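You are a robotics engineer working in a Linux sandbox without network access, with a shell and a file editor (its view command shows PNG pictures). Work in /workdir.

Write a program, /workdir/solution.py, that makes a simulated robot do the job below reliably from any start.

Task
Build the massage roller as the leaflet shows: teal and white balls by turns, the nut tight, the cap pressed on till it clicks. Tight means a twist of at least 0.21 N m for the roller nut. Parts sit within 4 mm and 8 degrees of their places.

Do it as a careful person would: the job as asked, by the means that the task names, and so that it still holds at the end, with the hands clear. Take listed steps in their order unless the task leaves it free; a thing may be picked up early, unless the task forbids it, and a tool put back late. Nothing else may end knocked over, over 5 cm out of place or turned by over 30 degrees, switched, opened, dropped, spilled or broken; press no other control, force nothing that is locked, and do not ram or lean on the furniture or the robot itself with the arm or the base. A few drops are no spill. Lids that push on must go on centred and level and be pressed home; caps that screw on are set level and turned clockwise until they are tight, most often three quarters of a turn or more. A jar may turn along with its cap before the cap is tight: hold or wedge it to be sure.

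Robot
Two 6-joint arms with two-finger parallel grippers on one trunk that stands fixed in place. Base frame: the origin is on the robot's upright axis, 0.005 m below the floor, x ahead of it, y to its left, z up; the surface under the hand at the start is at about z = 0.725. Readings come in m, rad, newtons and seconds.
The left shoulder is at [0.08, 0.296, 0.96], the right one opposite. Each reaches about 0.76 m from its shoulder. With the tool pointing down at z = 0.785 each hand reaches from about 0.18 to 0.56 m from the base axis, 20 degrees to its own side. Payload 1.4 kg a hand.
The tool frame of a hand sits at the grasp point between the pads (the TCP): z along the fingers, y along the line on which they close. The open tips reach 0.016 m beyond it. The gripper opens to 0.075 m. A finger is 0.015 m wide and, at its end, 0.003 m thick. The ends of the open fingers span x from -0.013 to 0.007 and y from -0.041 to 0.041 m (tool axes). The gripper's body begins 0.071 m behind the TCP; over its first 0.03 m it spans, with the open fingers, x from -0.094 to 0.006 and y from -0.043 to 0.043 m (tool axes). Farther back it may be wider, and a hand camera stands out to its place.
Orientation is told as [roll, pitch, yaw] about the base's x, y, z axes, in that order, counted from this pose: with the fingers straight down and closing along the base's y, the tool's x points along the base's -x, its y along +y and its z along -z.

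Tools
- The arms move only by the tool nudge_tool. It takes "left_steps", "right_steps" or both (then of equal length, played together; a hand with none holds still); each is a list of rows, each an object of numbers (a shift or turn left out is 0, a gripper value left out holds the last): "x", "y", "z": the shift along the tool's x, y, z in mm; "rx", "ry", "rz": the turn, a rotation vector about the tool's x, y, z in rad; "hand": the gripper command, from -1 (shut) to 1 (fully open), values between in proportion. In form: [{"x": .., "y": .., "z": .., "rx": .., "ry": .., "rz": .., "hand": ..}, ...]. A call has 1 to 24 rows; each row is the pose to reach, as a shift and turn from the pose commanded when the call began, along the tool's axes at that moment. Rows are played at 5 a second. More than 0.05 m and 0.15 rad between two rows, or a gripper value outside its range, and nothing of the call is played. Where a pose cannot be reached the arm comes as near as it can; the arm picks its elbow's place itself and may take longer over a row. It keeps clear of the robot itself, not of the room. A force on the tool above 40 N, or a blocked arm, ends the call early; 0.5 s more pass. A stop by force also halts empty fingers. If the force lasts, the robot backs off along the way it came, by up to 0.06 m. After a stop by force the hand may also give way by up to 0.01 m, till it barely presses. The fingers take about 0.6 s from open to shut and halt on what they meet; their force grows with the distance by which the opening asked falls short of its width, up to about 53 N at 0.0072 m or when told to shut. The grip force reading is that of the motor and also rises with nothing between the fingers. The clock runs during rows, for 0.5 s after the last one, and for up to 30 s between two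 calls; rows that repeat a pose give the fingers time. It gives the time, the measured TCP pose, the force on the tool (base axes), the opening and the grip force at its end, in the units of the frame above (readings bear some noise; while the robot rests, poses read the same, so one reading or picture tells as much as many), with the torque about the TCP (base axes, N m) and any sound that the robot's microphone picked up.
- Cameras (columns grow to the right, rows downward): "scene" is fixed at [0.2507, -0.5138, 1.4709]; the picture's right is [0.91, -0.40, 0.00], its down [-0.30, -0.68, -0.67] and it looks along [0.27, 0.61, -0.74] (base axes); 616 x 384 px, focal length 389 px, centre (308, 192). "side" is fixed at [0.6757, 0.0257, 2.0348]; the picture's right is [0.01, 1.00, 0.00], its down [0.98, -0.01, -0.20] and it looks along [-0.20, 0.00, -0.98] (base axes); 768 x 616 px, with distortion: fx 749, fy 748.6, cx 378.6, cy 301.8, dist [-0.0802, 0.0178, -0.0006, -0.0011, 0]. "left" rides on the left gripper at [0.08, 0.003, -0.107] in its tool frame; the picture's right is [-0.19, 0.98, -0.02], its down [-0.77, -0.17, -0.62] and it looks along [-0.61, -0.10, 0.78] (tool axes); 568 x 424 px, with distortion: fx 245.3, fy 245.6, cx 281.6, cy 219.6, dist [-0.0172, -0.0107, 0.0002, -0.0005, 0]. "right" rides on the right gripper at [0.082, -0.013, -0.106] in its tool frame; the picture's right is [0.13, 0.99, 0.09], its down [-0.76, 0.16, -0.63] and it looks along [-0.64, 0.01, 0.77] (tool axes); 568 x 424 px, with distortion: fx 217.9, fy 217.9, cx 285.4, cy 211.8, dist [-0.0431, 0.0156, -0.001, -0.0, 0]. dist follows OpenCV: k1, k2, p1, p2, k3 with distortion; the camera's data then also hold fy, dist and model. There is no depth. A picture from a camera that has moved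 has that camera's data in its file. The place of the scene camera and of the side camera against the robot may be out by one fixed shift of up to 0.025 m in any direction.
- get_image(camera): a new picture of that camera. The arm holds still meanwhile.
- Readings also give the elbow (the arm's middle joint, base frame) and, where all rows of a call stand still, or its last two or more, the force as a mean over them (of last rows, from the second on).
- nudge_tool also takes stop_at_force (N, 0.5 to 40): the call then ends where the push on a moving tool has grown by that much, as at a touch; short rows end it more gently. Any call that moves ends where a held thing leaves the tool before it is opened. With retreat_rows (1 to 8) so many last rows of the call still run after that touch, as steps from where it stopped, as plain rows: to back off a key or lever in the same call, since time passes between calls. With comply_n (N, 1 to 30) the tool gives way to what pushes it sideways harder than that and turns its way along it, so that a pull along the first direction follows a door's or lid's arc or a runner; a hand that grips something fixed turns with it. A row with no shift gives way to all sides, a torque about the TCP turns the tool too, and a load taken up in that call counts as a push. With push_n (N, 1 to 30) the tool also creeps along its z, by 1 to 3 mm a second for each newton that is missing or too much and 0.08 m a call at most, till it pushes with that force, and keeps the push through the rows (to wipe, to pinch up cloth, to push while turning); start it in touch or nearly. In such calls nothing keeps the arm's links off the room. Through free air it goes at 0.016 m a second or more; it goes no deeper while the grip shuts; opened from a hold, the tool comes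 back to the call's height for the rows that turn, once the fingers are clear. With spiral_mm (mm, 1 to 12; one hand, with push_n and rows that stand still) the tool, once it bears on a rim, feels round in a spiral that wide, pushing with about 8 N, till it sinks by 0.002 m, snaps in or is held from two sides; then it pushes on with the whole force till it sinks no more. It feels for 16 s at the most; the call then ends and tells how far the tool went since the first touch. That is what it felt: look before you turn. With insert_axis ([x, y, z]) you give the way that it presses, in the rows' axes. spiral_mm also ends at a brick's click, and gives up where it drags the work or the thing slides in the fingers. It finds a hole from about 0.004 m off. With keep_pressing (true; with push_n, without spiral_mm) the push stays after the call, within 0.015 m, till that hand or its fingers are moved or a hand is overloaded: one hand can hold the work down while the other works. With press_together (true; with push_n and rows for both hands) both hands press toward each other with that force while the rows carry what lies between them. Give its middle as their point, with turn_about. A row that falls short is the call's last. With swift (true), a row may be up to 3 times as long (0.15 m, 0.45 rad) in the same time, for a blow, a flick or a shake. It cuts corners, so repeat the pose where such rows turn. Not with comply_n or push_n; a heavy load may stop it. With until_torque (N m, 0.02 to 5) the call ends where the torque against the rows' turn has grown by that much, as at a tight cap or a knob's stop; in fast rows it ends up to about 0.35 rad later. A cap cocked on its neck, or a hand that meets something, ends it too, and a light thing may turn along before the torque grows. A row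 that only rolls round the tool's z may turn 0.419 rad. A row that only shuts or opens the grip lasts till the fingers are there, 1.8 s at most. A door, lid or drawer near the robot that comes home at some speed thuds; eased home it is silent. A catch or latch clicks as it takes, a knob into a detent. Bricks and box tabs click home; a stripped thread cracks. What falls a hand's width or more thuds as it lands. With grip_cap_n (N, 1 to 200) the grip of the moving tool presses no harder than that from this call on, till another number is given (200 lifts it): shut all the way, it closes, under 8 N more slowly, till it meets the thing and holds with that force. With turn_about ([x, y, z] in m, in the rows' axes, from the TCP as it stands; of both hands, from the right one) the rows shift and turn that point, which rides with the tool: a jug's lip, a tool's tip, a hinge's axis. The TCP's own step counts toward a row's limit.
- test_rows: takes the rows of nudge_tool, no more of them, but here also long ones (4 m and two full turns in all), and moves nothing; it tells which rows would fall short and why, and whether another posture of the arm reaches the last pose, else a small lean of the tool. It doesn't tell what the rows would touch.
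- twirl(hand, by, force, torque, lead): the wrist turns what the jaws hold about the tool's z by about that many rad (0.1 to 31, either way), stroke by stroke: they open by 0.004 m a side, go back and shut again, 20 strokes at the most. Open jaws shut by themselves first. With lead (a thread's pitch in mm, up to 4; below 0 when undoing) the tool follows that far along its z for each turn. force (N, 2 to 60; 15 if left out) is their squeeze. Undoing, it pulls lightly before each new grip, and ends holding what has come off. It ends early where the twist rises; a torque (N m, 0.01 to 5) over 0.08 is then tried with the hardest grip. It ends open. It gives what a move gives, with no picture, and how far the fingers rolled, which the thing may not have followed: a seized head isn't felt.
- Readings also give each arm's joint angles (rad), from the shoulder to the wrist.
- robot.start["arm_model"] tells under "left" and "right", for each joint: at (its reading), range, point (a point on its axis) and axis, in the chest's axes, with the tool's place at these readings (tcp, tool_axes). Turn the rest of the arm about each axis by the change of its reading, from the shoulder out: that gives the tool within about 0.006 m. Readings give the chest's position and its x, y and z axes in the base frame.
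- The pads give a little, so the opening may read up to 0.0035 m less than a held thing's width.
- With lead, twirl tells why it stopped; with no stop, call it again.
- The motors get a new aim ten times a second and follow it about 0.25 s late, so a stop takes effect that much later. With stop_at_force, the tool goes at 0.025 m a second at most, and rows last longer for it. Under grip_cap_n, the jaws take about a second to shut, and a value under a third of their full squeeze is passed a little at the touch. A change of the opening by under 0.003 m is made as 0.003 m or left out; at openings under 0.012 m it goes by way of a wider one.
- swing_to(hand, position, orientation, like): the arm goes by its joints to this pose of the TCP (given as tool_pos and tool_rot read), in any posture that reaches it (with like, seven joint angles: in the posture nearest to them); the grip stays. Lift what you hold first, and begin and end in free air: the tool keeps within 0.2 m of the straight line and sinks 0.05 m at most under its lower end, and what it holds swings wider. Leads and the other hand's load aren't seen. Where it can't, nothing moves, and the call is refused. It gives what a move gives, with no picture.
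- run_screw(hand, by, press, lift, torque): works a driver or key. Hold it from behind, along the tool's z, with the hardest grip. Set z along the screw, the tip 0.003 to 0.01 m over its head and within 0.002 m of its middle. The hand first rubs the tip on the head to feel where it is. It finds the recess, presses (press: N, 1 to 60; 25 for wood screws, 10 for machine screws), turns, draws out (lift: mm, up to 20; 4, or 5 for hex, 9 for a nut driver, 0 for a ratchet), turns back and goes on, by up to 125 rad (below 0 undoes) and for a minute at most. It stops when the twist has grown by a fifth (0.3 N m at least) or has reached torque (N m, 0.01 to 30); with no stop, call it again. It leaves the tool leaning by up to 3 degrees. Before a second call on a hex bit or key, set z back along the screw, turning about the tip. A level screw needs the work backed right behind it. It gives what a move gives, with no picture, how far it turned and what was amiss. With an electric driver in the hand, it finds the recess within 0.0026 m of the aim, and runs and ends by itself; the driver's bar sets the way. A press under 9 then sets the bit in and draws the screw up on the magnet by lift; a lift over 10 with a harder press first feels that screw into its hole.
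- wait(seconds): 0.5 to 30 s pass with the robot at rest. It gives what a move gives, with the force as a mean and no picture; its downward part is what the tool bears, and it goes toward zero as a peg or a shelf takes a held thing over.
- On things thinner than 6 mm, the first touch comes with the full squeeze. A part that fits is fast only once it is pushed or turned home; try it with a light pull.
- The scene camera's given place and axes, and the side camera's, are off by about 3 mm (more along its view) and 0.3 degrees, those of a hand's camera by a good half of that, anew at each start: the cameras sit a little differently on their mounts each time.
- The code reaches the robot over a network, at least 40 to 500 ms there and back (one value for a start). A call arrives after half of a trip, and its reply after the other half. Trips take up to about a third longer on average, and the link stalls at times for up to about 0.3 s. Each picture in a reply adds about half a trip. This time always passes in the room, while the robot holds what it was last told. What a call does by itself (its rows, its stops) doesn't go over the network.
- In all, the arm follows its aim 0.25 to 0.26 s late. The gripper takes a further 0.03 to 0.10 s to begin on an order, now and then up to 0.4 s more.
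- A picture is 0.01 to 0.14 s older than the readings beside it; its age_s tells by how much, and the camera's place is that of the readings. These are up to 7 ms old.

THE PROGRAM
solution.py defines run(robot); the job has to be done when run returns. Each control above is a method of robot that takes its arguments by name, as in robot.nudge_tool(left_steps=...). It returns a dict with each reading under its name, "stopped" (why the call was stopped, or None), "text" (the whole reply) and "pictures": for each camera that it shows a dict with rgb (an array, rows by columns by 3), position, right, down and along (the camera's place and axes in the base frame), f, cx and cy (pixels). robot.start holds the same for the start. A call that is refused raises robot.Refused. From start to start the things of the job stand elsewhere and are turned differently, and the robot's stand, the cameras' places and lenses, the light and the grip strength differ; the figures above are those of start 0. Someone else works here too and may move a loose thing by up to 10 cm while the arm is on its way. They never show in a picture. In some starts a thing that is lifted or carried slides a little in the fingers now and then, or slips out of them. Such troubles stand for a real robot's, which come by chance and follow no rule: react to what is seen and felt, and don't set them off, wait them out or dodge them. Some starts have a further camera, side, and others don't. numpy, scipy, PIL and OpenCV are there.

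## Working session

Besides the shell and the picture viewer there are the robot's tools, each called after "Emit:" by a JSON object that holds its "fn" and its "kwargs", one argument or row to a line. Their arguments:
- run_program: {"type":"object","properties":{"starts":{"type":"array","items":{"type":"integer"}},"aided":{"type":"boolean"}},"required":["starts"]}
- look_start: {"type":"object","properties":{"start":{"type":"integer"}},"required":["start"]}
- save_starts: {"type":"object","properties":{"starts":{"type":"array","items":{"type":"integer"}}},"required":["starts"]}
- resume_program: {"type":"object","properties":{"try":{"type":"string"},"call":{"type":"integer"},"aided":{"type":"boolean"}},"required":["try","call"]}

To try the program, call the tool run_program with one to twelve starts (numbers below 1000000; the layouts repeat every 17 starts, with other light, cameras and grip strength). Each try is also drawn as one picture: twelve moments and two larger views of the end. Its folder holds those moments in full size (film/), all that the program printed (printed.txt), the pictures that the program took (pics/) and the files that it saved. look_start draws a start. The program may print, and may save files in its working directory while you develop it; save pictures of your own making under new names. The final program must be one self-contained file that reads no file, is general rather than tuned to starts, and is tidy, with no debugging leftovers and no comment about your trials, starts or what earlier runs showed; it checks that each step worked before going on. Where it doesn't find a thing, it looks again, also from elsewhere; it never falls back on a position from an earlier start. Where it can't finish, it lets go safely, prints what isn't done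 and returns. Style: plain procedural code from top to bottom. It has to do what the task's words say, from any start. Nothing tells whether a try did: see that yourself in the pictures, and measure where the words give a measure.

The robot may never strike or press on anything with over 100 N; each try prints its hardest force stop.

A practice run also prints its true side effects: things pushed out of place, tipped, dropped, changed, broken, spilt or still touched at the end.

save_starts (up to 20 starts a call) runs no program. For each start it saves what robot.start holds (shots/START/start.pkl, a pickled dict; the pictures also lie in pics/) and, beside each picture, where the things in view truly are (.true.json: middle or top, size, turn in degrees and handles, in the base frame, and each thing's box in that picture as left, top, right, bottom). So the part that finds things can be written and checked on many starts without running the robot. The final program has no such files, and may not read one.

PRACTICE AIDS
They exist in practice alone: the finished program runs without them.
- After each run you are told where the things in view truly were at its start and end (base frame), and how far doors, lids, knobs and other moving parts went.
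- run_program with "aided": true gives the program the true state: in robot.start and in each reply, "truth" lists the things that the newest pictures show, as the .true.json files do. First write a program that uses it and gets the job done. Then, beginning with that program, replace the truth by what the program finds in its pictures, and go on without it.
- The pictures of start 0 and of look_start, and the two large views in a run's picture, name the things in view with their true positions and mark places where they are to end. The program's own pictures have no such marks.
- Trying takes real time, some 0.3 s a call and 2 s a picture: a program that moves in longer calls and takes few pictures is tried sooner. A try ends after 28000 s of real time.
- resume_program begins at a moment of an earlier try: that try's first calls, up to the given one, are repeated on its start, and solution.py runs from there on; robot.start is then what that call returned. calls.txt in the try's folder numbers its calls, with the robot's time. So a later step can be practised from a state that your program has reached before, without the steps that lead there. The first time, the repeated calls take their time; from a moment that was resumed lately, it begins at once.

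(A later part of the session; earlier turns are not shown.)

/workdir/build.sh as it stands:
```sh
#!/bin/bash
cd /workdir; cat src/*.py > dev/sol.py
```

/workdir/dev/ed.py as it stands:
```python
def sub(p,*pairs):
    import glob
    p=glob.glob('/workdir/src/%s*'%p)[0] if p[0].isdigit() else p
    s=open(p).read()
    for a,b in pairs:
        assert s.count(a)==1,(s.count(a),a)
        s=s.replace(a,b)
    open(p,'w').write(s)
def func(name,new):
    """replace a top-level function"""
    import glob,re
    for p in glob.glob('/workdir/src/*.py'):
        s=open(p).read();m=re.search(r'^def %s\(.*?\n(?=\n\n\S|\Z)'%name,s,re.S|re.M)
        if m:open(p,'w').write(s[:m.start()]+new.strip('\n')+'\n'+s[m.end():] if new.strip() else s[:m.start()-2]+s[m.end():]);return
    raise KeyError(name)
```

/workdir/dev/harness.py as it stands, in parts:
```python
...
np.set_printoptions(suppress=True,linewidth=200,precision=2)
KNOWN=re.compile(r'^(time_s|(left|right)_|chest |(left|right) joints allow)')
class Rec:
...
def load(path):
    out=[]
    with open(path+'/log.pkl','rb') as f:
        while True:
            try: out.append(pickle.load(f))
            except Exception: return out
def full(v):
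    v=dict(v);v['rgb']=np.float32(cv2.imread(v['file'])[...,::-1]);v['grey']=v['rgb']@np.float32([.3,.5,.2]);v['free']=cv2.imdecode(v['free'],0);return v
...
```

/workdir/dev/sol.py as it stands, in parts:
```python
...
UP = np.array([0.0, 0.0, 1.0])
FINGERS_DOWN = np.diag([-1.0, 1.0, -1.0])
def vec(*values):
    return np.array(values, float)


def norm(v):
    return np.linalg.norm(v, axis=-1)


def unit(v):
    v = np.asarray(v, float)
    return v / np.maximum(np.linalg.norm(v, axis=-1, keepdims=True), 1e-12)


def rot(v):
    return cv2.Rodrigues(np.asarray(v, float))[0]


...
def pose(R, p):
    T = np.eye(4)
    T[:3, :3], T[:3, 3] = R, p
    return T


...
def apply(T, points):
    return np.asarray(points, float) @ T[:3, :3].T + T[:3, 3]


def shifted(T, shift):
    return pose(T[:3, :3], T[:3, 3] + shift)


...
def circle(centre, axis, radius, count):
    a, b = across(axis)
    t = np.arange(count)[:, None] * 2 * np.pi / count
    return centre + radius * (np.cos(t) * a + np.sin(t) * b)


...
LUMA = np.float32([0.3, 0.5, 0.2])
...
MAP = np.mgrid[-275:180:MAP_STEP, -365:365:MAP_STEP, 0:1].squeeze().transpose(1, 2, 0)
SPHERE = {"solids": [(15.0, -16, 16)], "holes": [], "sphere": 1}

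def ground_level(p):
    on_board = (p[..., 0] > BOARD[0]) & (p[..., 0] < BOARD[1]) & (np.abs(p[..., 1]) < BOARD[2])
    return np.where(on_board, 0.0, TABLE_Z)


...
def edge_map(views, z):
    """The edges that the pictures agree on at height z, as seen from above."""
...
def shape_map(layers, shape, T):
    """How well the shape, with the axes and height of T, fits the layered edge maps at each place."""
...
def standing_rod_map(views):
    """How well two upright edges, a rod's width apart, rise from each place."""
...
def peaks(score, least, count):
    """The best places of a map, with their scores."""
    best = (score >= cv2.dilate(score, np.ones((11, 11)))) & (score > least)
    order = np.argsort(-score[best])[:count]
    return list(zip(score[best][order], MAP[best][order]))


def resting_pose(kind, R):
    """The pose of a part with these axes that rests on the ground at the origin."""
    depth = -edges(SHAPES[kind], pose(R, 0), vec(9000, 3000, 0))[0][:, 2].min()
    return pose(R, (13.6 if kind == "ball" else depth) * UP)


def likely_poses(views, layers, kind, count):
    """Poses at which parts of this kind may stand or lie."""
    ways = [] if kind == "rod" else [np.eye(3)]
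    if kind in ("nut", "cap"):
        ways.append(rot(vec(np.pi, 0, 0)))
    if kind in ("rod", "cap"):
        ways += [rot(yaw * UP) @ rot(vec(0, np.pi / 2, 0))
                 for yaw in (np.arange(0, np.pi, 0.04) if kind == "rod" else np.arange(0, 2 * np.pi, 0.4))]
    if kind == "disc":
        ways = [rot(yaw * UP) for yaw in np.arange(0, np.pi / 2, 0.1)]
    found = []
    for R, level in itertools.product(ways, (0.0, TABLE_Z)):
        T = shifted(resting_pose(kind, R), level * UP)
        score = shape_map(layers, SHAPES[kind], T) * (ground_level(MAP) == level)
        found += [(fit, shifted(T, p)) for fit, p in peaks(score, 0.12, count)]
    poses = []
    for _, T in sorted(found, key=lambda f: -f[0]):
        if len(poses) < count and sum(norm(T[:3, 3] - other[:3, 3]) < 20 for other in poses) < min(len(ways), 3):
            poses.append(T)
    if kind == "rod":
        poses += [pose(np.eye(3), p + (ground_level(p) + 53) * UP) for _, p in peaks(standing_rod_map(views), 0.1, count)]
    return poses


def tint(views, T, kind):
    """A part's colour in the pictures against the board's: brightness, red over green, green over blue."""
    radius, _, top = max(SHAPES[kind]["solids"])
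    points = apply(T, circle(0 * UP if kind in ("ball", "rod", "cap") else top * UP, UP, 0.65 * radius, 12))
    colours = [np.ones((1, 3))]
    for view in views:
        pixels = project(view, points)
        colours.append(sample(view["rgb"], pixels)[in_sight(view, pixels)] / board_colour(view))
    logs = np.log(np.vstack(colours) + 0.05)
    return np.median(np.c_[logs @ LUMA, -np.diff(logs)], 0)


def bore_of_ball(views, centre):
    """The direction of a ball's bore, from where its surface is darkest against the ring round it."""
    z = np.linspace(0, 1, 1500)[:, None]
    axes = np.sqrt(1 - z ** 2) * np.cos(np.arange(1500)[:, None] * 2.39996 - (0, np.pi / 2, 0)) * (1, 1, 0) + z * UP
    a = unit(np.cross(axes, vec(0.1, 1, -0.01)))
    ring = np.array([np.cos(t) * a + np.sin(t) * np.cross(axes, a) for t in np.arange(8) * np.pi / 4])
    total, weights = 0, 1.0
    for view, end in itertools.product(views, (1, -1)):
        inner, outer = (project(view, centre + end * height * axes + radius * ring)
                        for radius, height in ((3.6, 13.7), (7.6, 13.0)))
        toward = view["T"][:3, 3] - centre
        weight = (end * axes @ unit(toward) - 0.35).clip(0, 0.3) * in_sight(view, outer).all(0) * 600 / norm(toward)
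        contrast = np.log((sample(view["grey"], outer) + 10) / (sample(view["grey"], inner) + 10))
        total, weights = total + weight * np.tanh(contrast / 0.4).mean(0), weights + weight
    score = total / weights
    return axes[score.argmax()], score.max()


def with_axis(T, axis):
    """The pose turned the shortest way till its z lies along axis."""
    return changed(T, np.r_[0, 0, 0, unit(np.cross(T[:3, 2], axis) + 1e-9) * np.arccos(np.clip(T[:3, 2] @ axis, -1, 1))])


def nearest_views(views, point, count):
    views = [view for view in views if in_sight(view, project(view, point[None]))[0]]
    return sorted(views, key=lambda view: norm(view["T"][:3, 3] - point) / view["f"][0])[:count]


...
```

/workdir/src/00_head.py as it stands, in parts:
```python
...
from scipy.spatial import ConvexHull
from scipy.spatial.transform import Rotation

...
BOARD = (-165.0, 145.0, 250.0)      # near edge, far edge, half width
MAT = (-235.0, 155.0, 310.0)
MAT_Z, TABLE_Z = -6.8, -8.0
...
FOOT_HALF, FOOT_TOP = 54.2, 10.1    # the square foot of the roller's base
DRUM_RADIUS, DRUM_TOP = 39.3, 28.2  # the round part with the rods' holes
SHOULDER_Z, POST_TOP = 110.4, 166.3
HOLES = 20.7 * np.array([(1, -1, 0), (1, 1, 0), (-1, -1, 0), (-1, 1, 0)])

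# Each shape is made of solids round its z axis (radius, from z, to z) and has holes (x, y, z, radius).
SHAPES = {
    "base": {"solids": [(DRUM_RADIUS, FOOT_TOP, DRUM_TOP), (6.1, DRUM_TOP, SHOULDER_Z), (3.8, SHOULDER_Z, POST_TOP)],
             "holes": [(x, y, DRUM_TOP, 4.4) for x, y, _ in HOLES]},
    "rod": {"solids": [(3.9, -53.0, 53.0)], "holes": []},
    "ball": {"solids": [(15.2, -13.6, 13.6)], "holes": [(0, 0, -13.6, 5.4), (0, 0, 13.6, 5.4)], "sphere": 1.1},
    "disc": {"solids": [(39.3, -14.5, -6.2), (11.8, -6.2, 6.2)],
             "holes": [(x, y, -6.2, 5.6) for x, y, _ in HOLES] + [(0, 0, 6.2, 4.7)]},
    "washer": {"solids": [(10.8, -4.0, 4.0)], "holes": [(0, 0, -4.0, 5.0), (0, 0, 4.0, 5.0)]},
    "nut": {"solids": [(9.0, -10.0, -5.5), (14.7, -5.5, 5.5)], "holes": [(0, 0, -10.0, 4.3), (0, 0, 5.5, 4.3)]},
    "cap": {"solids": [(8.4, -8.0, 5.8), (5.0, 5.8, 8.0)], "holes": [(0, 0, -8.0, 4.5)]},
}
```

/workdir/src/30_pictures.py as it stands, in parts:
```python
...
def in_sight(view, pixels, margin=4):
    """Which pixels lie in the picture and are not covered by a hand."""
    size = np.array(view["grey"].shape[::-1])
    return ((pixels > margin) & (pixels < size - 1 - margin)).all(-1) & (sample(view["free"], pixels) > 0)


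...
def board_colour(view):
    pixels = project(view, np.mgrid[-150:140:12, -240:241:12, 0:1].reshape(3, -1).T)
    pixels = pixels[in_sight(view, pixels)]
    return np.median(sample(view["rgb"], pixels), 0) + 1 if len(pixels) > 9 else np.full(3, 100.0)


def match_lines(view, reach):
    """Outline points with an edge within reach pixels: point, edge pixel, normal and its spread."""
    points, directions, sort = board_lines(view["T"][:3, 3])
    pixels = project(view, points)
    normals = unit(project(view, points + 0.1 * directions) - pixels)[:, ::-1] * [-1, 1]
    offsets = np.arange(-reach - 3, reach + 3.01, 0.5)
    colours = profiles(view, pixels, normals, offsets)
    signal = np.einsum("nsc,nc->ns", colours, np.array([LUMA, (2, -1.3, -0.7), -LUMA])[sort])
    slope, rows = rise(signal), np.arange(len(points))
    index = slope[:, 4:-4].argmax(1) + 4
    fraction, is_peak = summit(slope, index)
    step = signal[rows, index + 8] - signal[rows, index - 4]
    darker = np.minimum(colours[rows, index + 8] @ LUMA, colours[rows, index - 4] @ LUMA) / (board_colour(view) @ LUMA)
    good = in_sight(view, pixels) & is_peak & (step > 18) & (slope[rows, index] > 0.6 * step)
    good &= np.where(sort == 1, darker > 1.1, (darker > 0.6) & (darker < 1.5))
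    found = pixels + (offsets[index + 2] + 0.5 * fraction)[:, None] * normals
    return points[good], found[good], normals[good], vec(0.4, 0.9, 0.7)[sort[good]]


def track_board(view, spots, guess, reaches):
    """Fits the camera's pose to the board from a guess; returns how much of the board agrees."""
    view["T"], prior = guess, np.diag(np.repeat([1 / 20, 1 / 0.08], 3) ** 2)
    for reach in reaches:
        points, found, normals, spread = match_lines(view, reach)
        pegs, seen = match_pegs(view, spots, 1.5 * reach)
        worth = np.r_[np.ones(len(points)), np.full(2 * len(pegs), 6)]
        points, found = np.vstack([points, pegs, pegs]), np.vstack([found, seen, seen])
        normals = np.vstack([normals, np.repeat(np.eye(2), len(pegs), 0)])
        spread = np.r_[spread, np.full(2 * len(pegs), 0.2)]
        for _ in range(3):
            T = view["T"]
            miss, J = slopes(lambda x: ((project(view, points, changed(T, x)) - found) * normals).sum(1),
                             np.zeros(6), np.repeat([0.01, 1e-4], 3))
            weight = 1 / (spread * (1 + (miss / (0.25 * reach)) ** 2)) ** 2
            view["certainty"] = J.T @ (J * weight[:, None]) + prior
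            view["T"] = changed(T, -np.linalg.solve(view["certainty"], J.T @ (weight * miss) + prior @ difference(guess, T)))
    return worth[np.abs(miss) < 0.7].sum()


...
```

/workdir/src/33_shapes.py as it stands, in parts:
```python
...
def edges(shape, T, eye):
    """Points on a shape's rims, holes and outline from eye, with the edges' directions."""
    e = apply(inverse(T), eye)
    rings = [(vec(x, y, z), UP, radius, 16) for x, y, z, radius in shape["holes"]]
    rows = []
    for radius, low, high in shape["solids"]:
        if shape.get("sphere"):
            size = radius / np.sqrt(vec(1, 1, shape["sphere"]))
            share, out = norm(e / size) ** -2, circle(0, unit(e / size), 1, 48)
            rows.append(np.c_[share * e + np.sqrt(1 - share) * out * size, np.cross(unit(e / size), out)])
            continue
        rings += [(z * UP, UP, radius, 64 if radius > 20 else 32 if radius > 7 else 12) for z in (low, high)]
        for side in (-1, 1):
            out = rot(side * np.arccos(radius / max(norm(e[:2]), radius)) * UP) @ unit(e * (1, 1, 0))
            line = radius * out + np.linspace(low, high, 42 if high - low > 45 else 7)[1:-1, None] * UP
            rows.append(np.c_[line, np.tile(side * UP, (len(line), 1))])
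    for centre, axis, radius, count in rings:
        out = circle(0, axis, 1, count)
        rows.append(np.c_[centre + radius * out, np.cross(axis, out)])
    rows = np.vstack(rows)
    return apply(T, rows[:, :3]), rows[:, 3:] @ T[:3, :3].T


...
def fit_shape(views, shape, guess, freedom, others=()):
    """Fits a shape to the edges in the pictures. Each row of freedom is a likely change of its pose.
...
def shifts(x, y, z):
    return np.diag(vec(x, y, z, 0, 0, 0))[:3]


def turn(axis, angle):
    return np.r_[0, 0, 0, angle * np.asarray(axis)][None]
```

```bash
cd /workdir && python3 - <<'E'
import sys,re;sys.path.insert(0,'dev')
from ed import *
s=open('src/00_head.py').read()
s=s[:s.index('# Each shape is made')]+'''# Each shape is made of solids round its z axis (radius, from z, to z) and has holes (x, y, z, radius).
BALL = {"solids": [(14.9, -13.9, 13.4)], "holes": [(0, 0, -13.9, 4.5), (0, 0, 13.4, 4.5)], "sphere": True}
SHAPES = {
    "base": {"solids": [(DRUM_RADIUS, FOOT_TOP, DRUM_TOP), (6.1, DRUM_TOP, SHOULDER_Z), (3.8, SHOULDER_Z, POST_TOP)],
             "holes": [(x, y, DRUM_TOP, 4.4) for x, y, _ in HOLES]},
    "rod": {"solids": [(3.9, -53.0, 53.0)], "holes": []},
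    "teal ball": BALL,
    "white ball": BALL,
    "disc": {"solids": [(39.3, -14.5, -6.2), (11.8, -6.2, 6.2)],
             "holes": [(x, y, -6.2, 5.6) for x, y, _ in HOLES] + [(0, 0, 6.2, 4.7)]},
    "washer": {"solids": [(10.6, -3.9, 3.9)], "holes": [(0, 0, -3.9, 4.4), (0, 0, 3.9, 4.4)]},
    "nut": {"solids": [(9.0, -10.7, -4.5), (14.7, -4.5, 4.5)], "holes": [(0, 0, -10.7, 4.1), (0, 0, 4.5, 4.1)]},
    "cap": {"solids": [(8.5, -8.0, 5.7), (5.0, 5.7, 8.0)], "holes": [(0, 0, -8.0, 4.5)]},
}
# How many there are of each part, and its colour against the board's, with the leeway:
# the logarithms of its brightness, of red over green and of green over blue.
KIT = {
    "disc": (1, (0.6, 0, 0), (0.7, 0.25, 0.25)),
    "teal ball": (6, (0, -1.0, 0.1), (0.7, 0.6, 0.35)),
    "white ball": (6, (0.8, 0, 0.05), (0.55, 0.25, 0.25)),
    "cap": (1, (0.1, 0.6, 0.6), (0.7, 0.28, 0.45)),
    "washer": (1, (0.2, 0.2, 0.7), (0.9, 0.18, 0.45)),
    "nut": (1, (-0.5, 0, 0), (0.8, 0.25, 0.25)),
    "rod": (4, (0, 0.05, 0.1), (0.9, 0.3, 0.4)),
}
'''
open('src/00_head.py','w').write(s)
sub('33',('''            size = radius / np.sqrt(vec(1, 1, shape["sphere"]))
            share, out = norm(e / size) ** -2, circle(0, unit(e / size), 1, 48)
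            rows.append(np.c_[share * e + np.sqrt(1 - share) * out * size, np.cross(unit(e / size), out)])
''','''            share, out = (radius / norm(e)) ** 2, circle(0, unit(e), 1, 48)
            rows.append(np.c_[share * e + np.sqrt(1 - share) * radius * out, np.cross(unit(e), out)])
'''))
sub('35',('SPHERE = {"solids": [(15.0, -16, 16)], "holes": [], "sphere": 1}','MAP_LEVELS = (-4, 0, 4, 6, 8, 13, 15.5, 19, 27)\nSPHERE = {"solids": [(14.9, -16, 16)], "holes": [], "sphere": True}'))
func('resting_pose','''
def resting_pose(kind, R):
    """The pose of a part with these axes that rests on the ground at the origin."""
    depth = -edges(SHAPES[kind], pose(R, 0), vec(9000, 3000, 0))[0][:, 2].min()
    return pose(R, (13.9 if "ball" in kind else depth) * UP)
''')
func('likely_poses','''
def lying(yaw):
    return rot(yaw * UP) @ rot(vec(0, np.pi / 2, 0))


def likely_poses(layers, kind):
    """Poses at which parts of this kind may rest, standing rods apart."""
    ways = {"disc": [rot(yaw * UP) for yaw in np.arange(0, np.pi / 2, 0.1)],
            "rod": [lying(yaw) for yaw in np.arange(0, np.pi, 0.04)],
            "cap": [np.eye(3), FINGERS_DOWN] + [lying(yaw) for yaw in np.arange(0, 2 * np.pi, 0.4)],
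            "nut": [np.eye(3), FINGERS_DOWN]}.get(kind, [np.eye(3)])
    found = []
    for R, level in itertools.product(ways, (0.0, TABLE_Z)):
        T = shifted(resting_pose(kind, R), level * UP)
        score = shape_map(layers, SHAPES[kind], T) * (ground_level(MAP) == level)
        found += [(fit, shifted(T, p)) for fit, p in peaks(score, 0.1, 30)]
    poses = []
    for _, T in sorted(found, key=lambda f: -f[0]):
        if len(poses) < 60 and sum(norm(T[:3, 3] - other[:3, 3]) < 20 for other in poses) < min(len(ways), 3):
            if kind != "rod" or not on_outline(T):
                poses.append(T)
    return poses


def on_outline(T):
    """Whether a lying rod at this pose would run along an edge of the board, the mat or the foot."""
    ends = apply(T, [-45 * UP, 45 * UP])
    lines = [BOARD[:2] + MAT[:2] + (-FOOT_HALF, FOOT_HALF), np.outer((-1, 1), (BOARD[2], MAT[2], FOOT_HALF)).ravel()]
    return any((np.abs(ends[:, k, None] - lines[k]) < 5.5).all(0).any() for k in (0, 1))
''')
sub('35',('kind in ("ball", "rod", "cap") else top * UP','kind not in ("disc", "washer", "nut") else top * UP'),
 ('[in_sight(view, pixels)] / board_colour(view))','[in_sight(view, pixels)] / view["board"])'))
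sub('30',('/ (board_colour(view) @ LUMA)','/ (view["board"] @ LUMA)'),
 ('''    for reach in reaches:
        points, found''','''    for reach in reaches:
        view["board"] = board_colour(view)
        points, found'''))
func('examine','''
def has_colour(views, kind, T):
    _, colour, leeway = KIT[kind]
    return (np.abs(tint(views, T, kind) - colour) < leeway).all()


def examine(views, kind, guess, others):
    """The loose part of this kind near the guess, with how well the pictures bear it out."""
    views = nearest_views(views, guess[:3, 3], 8)
    if not views or not has_colour(views, kind, guess):
        return {"kind": kind, "T": guess, "support": 0.0}
    freedom = np.vstack([shifts(1.5, 1.5, 0.5), turn(UP, 0.03)])
    if kind == "disc":
        freedom = np.vstack([shifts(2, 2, 2), turn(UP, 0.05), tilts(0.07)])
    if "ball" in kind:
        guess = fit_shape(views, SPHERE, guess, shifts(2, 2, 1), others)[0]
        bore = bore_of_ball(views, guess[:3, 3])
        guess = with_axis(guess, UP if bore[2] > np.cos(0.25) else bore)
    T, support, _ = fit_shape(views, SHAPES[kind], guess, freedom, others)
    return {"kind": kind, "T": T, "support": support}


def overlaps(part, others):
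    own = beads_at(part["kind"], part["T"])
    return any(spacing(own, beads_at(other["kind"], other["T"])) < -3 for other in others
               if norm(other["T"][:3, 3] - part["T"][:3, 3]) < 170)


def find_parts(views, fitted):
    """The loose parts that the pictures show, as many of each kind as are not yet fitted."""
    layers = {z: edge_map(views, z) for z in MAP_LEVELS}
    parts = list(fitted)
    for kind, standing in [(kind, kind == "rod") for kind in KIT] + [("rod", False)]:
        wanted = len(parts) + KIT[kind][0] - sum(part["kind"] == kind for part in parts)
        if len(parts) == wanted:
            continue
        if standing:
            guesses = [pose(np.eye(3), p + (ground_level(p) + 53) * UP) for _, p in peaks(standing_rod_map(views), 0.1, 12)]
        else:
            guesses = likely_poses(layers, kind)
        found = [examine(views, kind, T, parts) for T in guesses if not overlaps({"kind": kind, "T": T}, parts)]
        for part in sorted(found, key=lambda part: -part["support"] - 0.05 * part["T"][2, 2]):
            if len(parts) < wanted and part["support"] > (0.2 if "ball" in kind else 0.33) and not overlaps(part, parts):
                parts.append(part)
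    return parts[len(fitted):]
''')
sub('35',('return axes[score.argmax()], score.max()','return axes[score.argmax()]'))
open('src/33_shapes.py','a').write('''

def tilts(angle):
    return np.vstack([turn((1, 0, 0), angle), turn((0, 1, 0), angle)])


def beads(shape):
    """Spheres (x, y, z, radius) that line a shape's sides and top."""
    if shape.get("sphere"):
        return vec((0, 0, 0, 15.2))
    rows = []
    for radius, low, high in shape["solids"]:
        size = min(radius if radius < 9 else 4.5, max((high - low) / 2, 2.5))
        rings = [(z, radius - size) for z in np.linspace(high - size, low + size, max(int((high - low) / size), 1))]
        for z, ring in rings + [(high - size, ring) for ring in np.arange(radius - 2.4 * size, 0, -1.4 * size)]:
            rows += [(*p, size) for p in circle(z * UP, UP, ring, int(5 * ring / size) + 1)]
    return np.unique(np.round(rows, 1), axis=0)


BEADS = {kind: beads(shape) for kind, shape in SHAPES.items()}


def beads_at(kind, T):
    return np.c_[apply(T, BEADS[kind][:, :3]), BEADS[kind][:, 3]]


def spacing(a, b):
    """The least gap between two sets of spheres."""
    return (cdist(a[:, :3], b[:, :3]) - a[:, 3:] - b[:, 3]).min(initial=999)
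''')
sub('00',('from scipy.spatial.transform','from scipy.spatial.distance import cdist\nfrom scipy.spatial.transform'))
sub('/workdir/dev/harness.py',("(left|right) joints allow)","(left|right) joints allow)"))
E
cat > dev/t16.py <<'E'
from viz import *
import harness as H,time
print({k:len(b) for k,b in BEADS.items()})
for s in sys.argv[1:]:
    V=[H.full(v) for v in H.views('runs/'+s)][:17]
    t=time.time();P=find_parts(V,[dict(kind='base',T=np.eye(4))]);print(s,len(P),round(time.time()-t,1))
    print('; '.join('%s %s%s %.2f'%(e['kind'][:5],e['T'][:3,3].round().astype(int),'' if e['T'][2,2]>.999 else e['T'][:3,2],e['support']) for e in P))
E
./build.sh; python3 dev/t16.py 010_start{3,5,10,12}
```

```text
{'base': 273, 'rod': 27, 'teal ball': 1, 'white ball': 1, 'disc': 174, 'washer': 11, 'nut': 30, 'cap': 10}Traceback (most recent call last):
  File "/workdir/dev/t16.py", line 6, in <module>
    t=time.time();P=find_parts(V,[dict(kind='base',T=np.eye(4))]);print(s,len(P),round(time.time()-t,1))
                    ~~~~~~~~~~^^^^^^^^^^^^^^^^^^^^^^^^^^^^^^^^^^^
  File "/workdir/dev/sol.py", line 755, in find_parts
    found = [examine(views, kind, T, parts) for T in guesses if not overlaps({"kind": kind, "T": T}, parts)]
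             ~~~~~~~^^^^^^^^^^^^^^^^^^^^^^^
  File "/workdir/dev/sol.py", line 724, in examine
    if not views or not has_colour(views, kind, guess):
                        ~~~~~~~~~~^^^^^^^^^^^^^^^^^^^^
  File "/workdir/dev/sol.py", line 718, in has_colour
    return (np.abs(tint(views, T, kind) - colour) < leeway).all()
                   ~~~~^^^^^^^^^^^^^^^^
  File "/workdir/dev/sol.py", line 683, in tint
    colours.append(sample(view["rgb"], pixels)[in_sight(view, pixels)] / view["board"])
                                                                         ~~~~^^^^^^^^^
KeyError: 'board'
```

```bash
cd /workdir && sed -i "s/^    t=time.time();P=find/    for v in V:v['board']=board_colour(v)\n&/" dev/t16.py && python3 dev/t16.py 010_start{3,5,10,12}; grep -n "joints allow" runs/010_start3/dev.txt | head -1; python3 - <<'E'
import sys;sys.path.insert(0,'/workdir/dev')
import harness as H
L=H.load('/workdir/runs/010_start3');c=[x for t,n,x in L if t=='call'][0];print(c[2])
E
```

```text
{'base': 273, 'rod': 27, 'teal ball': 1, 'white ball': 1, 'disc': 174, 'washer': 11, 'nut': 30, 'cap': 10}
010_start3 20 15.6
disc [ 118 -202   15] 0.68; teal  [-59 -91  14] 0.83; teal  [-125 -182   14] 0.82; teal  [-111   74   14] 0.82; teal  [ -60 -211   14] 0.81; teal  [ 35 291   6] 0.81; teal  [-216  273    6] 0.80; white [-136 -116   14] 0.88; white [-112  192   14] 0.81; white [ -66 -150   15] 0.80; white [-73 167  15] 0.78; white [ -97 -244   14] 0.78; white [-62  93  14] 0.77; cap [  -5 -227    9] 0.65; washe [  30 -279   -4] 0.81; nut [   7 -177   11] 0.75; rod [104  72  53] 0.72; rod [ 96 194  53] 0.71; rod [ 76 153  53] 0.69; rod [117 205  53] 0.65
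010_start5 20 17.3
disc [  83 -155   15] 0.60; teal  [-132   29   14] 0.78; teal  [-17 295   6] 0.75; teal  [ -57 -183   15] 0.74; teal  [ -71 -135   15] 0.73; teal  [-19 109  15] 0.70; teal  [-221  270    6][-0.33  0.91  0.26] 0.64; white [-134 -155   14] 0.83; white [-43 184  15] 0.77; white [-130  144   15] 0.76; white [-223 -136    6] 0.71; white [ -90 -313    7][-0.51 -0.85  0.12] 0.67; white [-202  -57    6] 0.62; cap [  32 -204    9] 0.58; washe [ -13 -230    4] 0.72; nut [  -2 -154   11] 0.63; rod [110  70  53] 0.64; rod [108 200  54] 0.63; rod [ 76 183  53] 0.59; rod [ 82 132  53] 0.57
010_start10 20 18.7
disc [ 100 -175   15] 0.64; teal  [ -84 -173   14] 0.85; teal  [-97 -92  14] 0.84; teal  [ -66 -123   14] 0.84; teal  [-71 244  14] 0.83; teal  [-67 116  15] 0.82; teal  [-201  152    6][ 0.83 -0.01  0.56] 0.74; white [ -59 -210   14] 0.86; white [-64 175  14] 0.81; white [-158   34   14] 0.81; white [-155  199   14] 0.78; white [-202 -200    6] 0.67; white [-203 -112    6] 0.65; cap [  30 -290    0] 0.65; washe [  -4 -129    4] 0.85; nut [  16 -178   11] 0.72; rod [108  75  53] 0.69; rod [ 97 122  54] 0.67; rod [ 75 217  53] 0.65; rod [ 79 185  53] 0.64
010_start12 20 14.9
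disc [-182  -24   12][-0.14 -0.    0.99] 0.65; teal  [-152   98   14] 0.84; teal  [-26 271   7][0.01 0.61 0.79] 0.80; teal  [-70 106  14] 0.78; teal  [-79 -73  15] 0.76; teal  [-159 -105   14] 0.76; teal  [-68 152  14] 0.74; white [-126  167   14] 0.87; white [-138  228   14] 0.79; white [ -51 -181   15] 0.68; white [ -34 -287    6] 0.54; white [-215 -125    6] 0.51; white [-191 -274    6] 0.51; cap [   3 -208    9] 0.55; washe [  17 -301   -4] 0.66; nut [  30 -155   11] 0.64; rod [ 90 218  53] 0.60; rod [ 81 191  54] 0.60; rod [86 87 53] 0.60; rod [ 82 124  53] 0.59
1:[1 3] REPLY nudge_tool left joints allow a turn about the tool's z of: [1.92, -2.269]
{'stopped': None, 'text': "time_s: 3.1\nleft_tool_pos: [0.3722, 0.2007, 0.9728]\nleft_tool_rot: [0.003, -0.004, -0.4]\nleft_force: [-7.9, 2.4, -3.6]\nleft_mean force: [-8.08, 1.69, -3.17]\nleft_moment: [-0.01, 0.05, 0.05]\nleft_finger_gap: 0.0\nleft_gripper_force: 42.6\nleft_joint angles: [0.321, 0.382, 0.0, 1.396, 1.36, 1.574, -0.079]\nleft_elbow: [0.1719, 0.2632, 1.205]\nright_tool_pos: [0.3652, -0.2572, 0.9488]\nright_tool_rot: [0.011, -0.004, 0.0]\nright_force: [0.8, 0.4, 0.4]\nright_mean force: [0.34, 0.2, 0.25]\nright_moment: [0.0, 0.01, 0.01]\nright_finger_gap: 0.075\nright_gripper_force: 0.0\nright_joint angles: [0.117, 0.305, 0.0, 1.595, 1.236, 1.56, 0.117]\nright_elbow: [0.1589, -0.2879, 1.212]\nleft joints allow a turn about the tool's z of: [1.92, -2.269]\nchest position: [-0.0, 0.0, 0.96]\nchest axes: [[1.0, 0.0, 0.0], [0.0, 1.0, 0.0], [0.0, 0.0, 1.0]]", 'time_s': 3.1, 'left_tool_pos': [0.3722, 0.2007, 0.9728], 'left_tool_rot': [0.003, -0.004, -0.4], 'left_force': [-7.9, 2.4, -3.6], 'left_mean force': [-8.08, 1.69, -3.17], 'left_moment': [-0.01, 0.05, 0.05], 'left_finger_gap': 0.0, 'left_gripper_force': 42.6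, 'left_joint angles': [0.321, 0.382, 0.0, 1.396, 1.36, 1.574, -0.079], 'left_elbow': [0.1719, 0.2632, 1.205], 'right_tool_pos': [0.3652, -0.2572, 0.9488], 'right_tool_rot': [0.011, -0.004, 0.0], 'right_force': [0.8, 0.4, 0.4], 'right_mean force': [0.34, 0.2, 0.25], 'right_moment': [0.0, 0.01, 0.01], 'right_finger_gap': 0.075, 'right_gripper_force': 0.0, 'right_joint angles': [0.117, 0.305, 0.0, 1.595, 1.236, 1.56, 0.117], 'right_elbow': [0.1589, -0.2879, 1.212], "left joints allow a turn about the tool's z of": [1.92, -2.269], 'chest position': [-0.0, 0.0, 0.96], 'chest axes': [[1.0, 0.0, 0.0], [0.0, 1.0, 0.0], [0.0, 0.0, 1.0]]}
```

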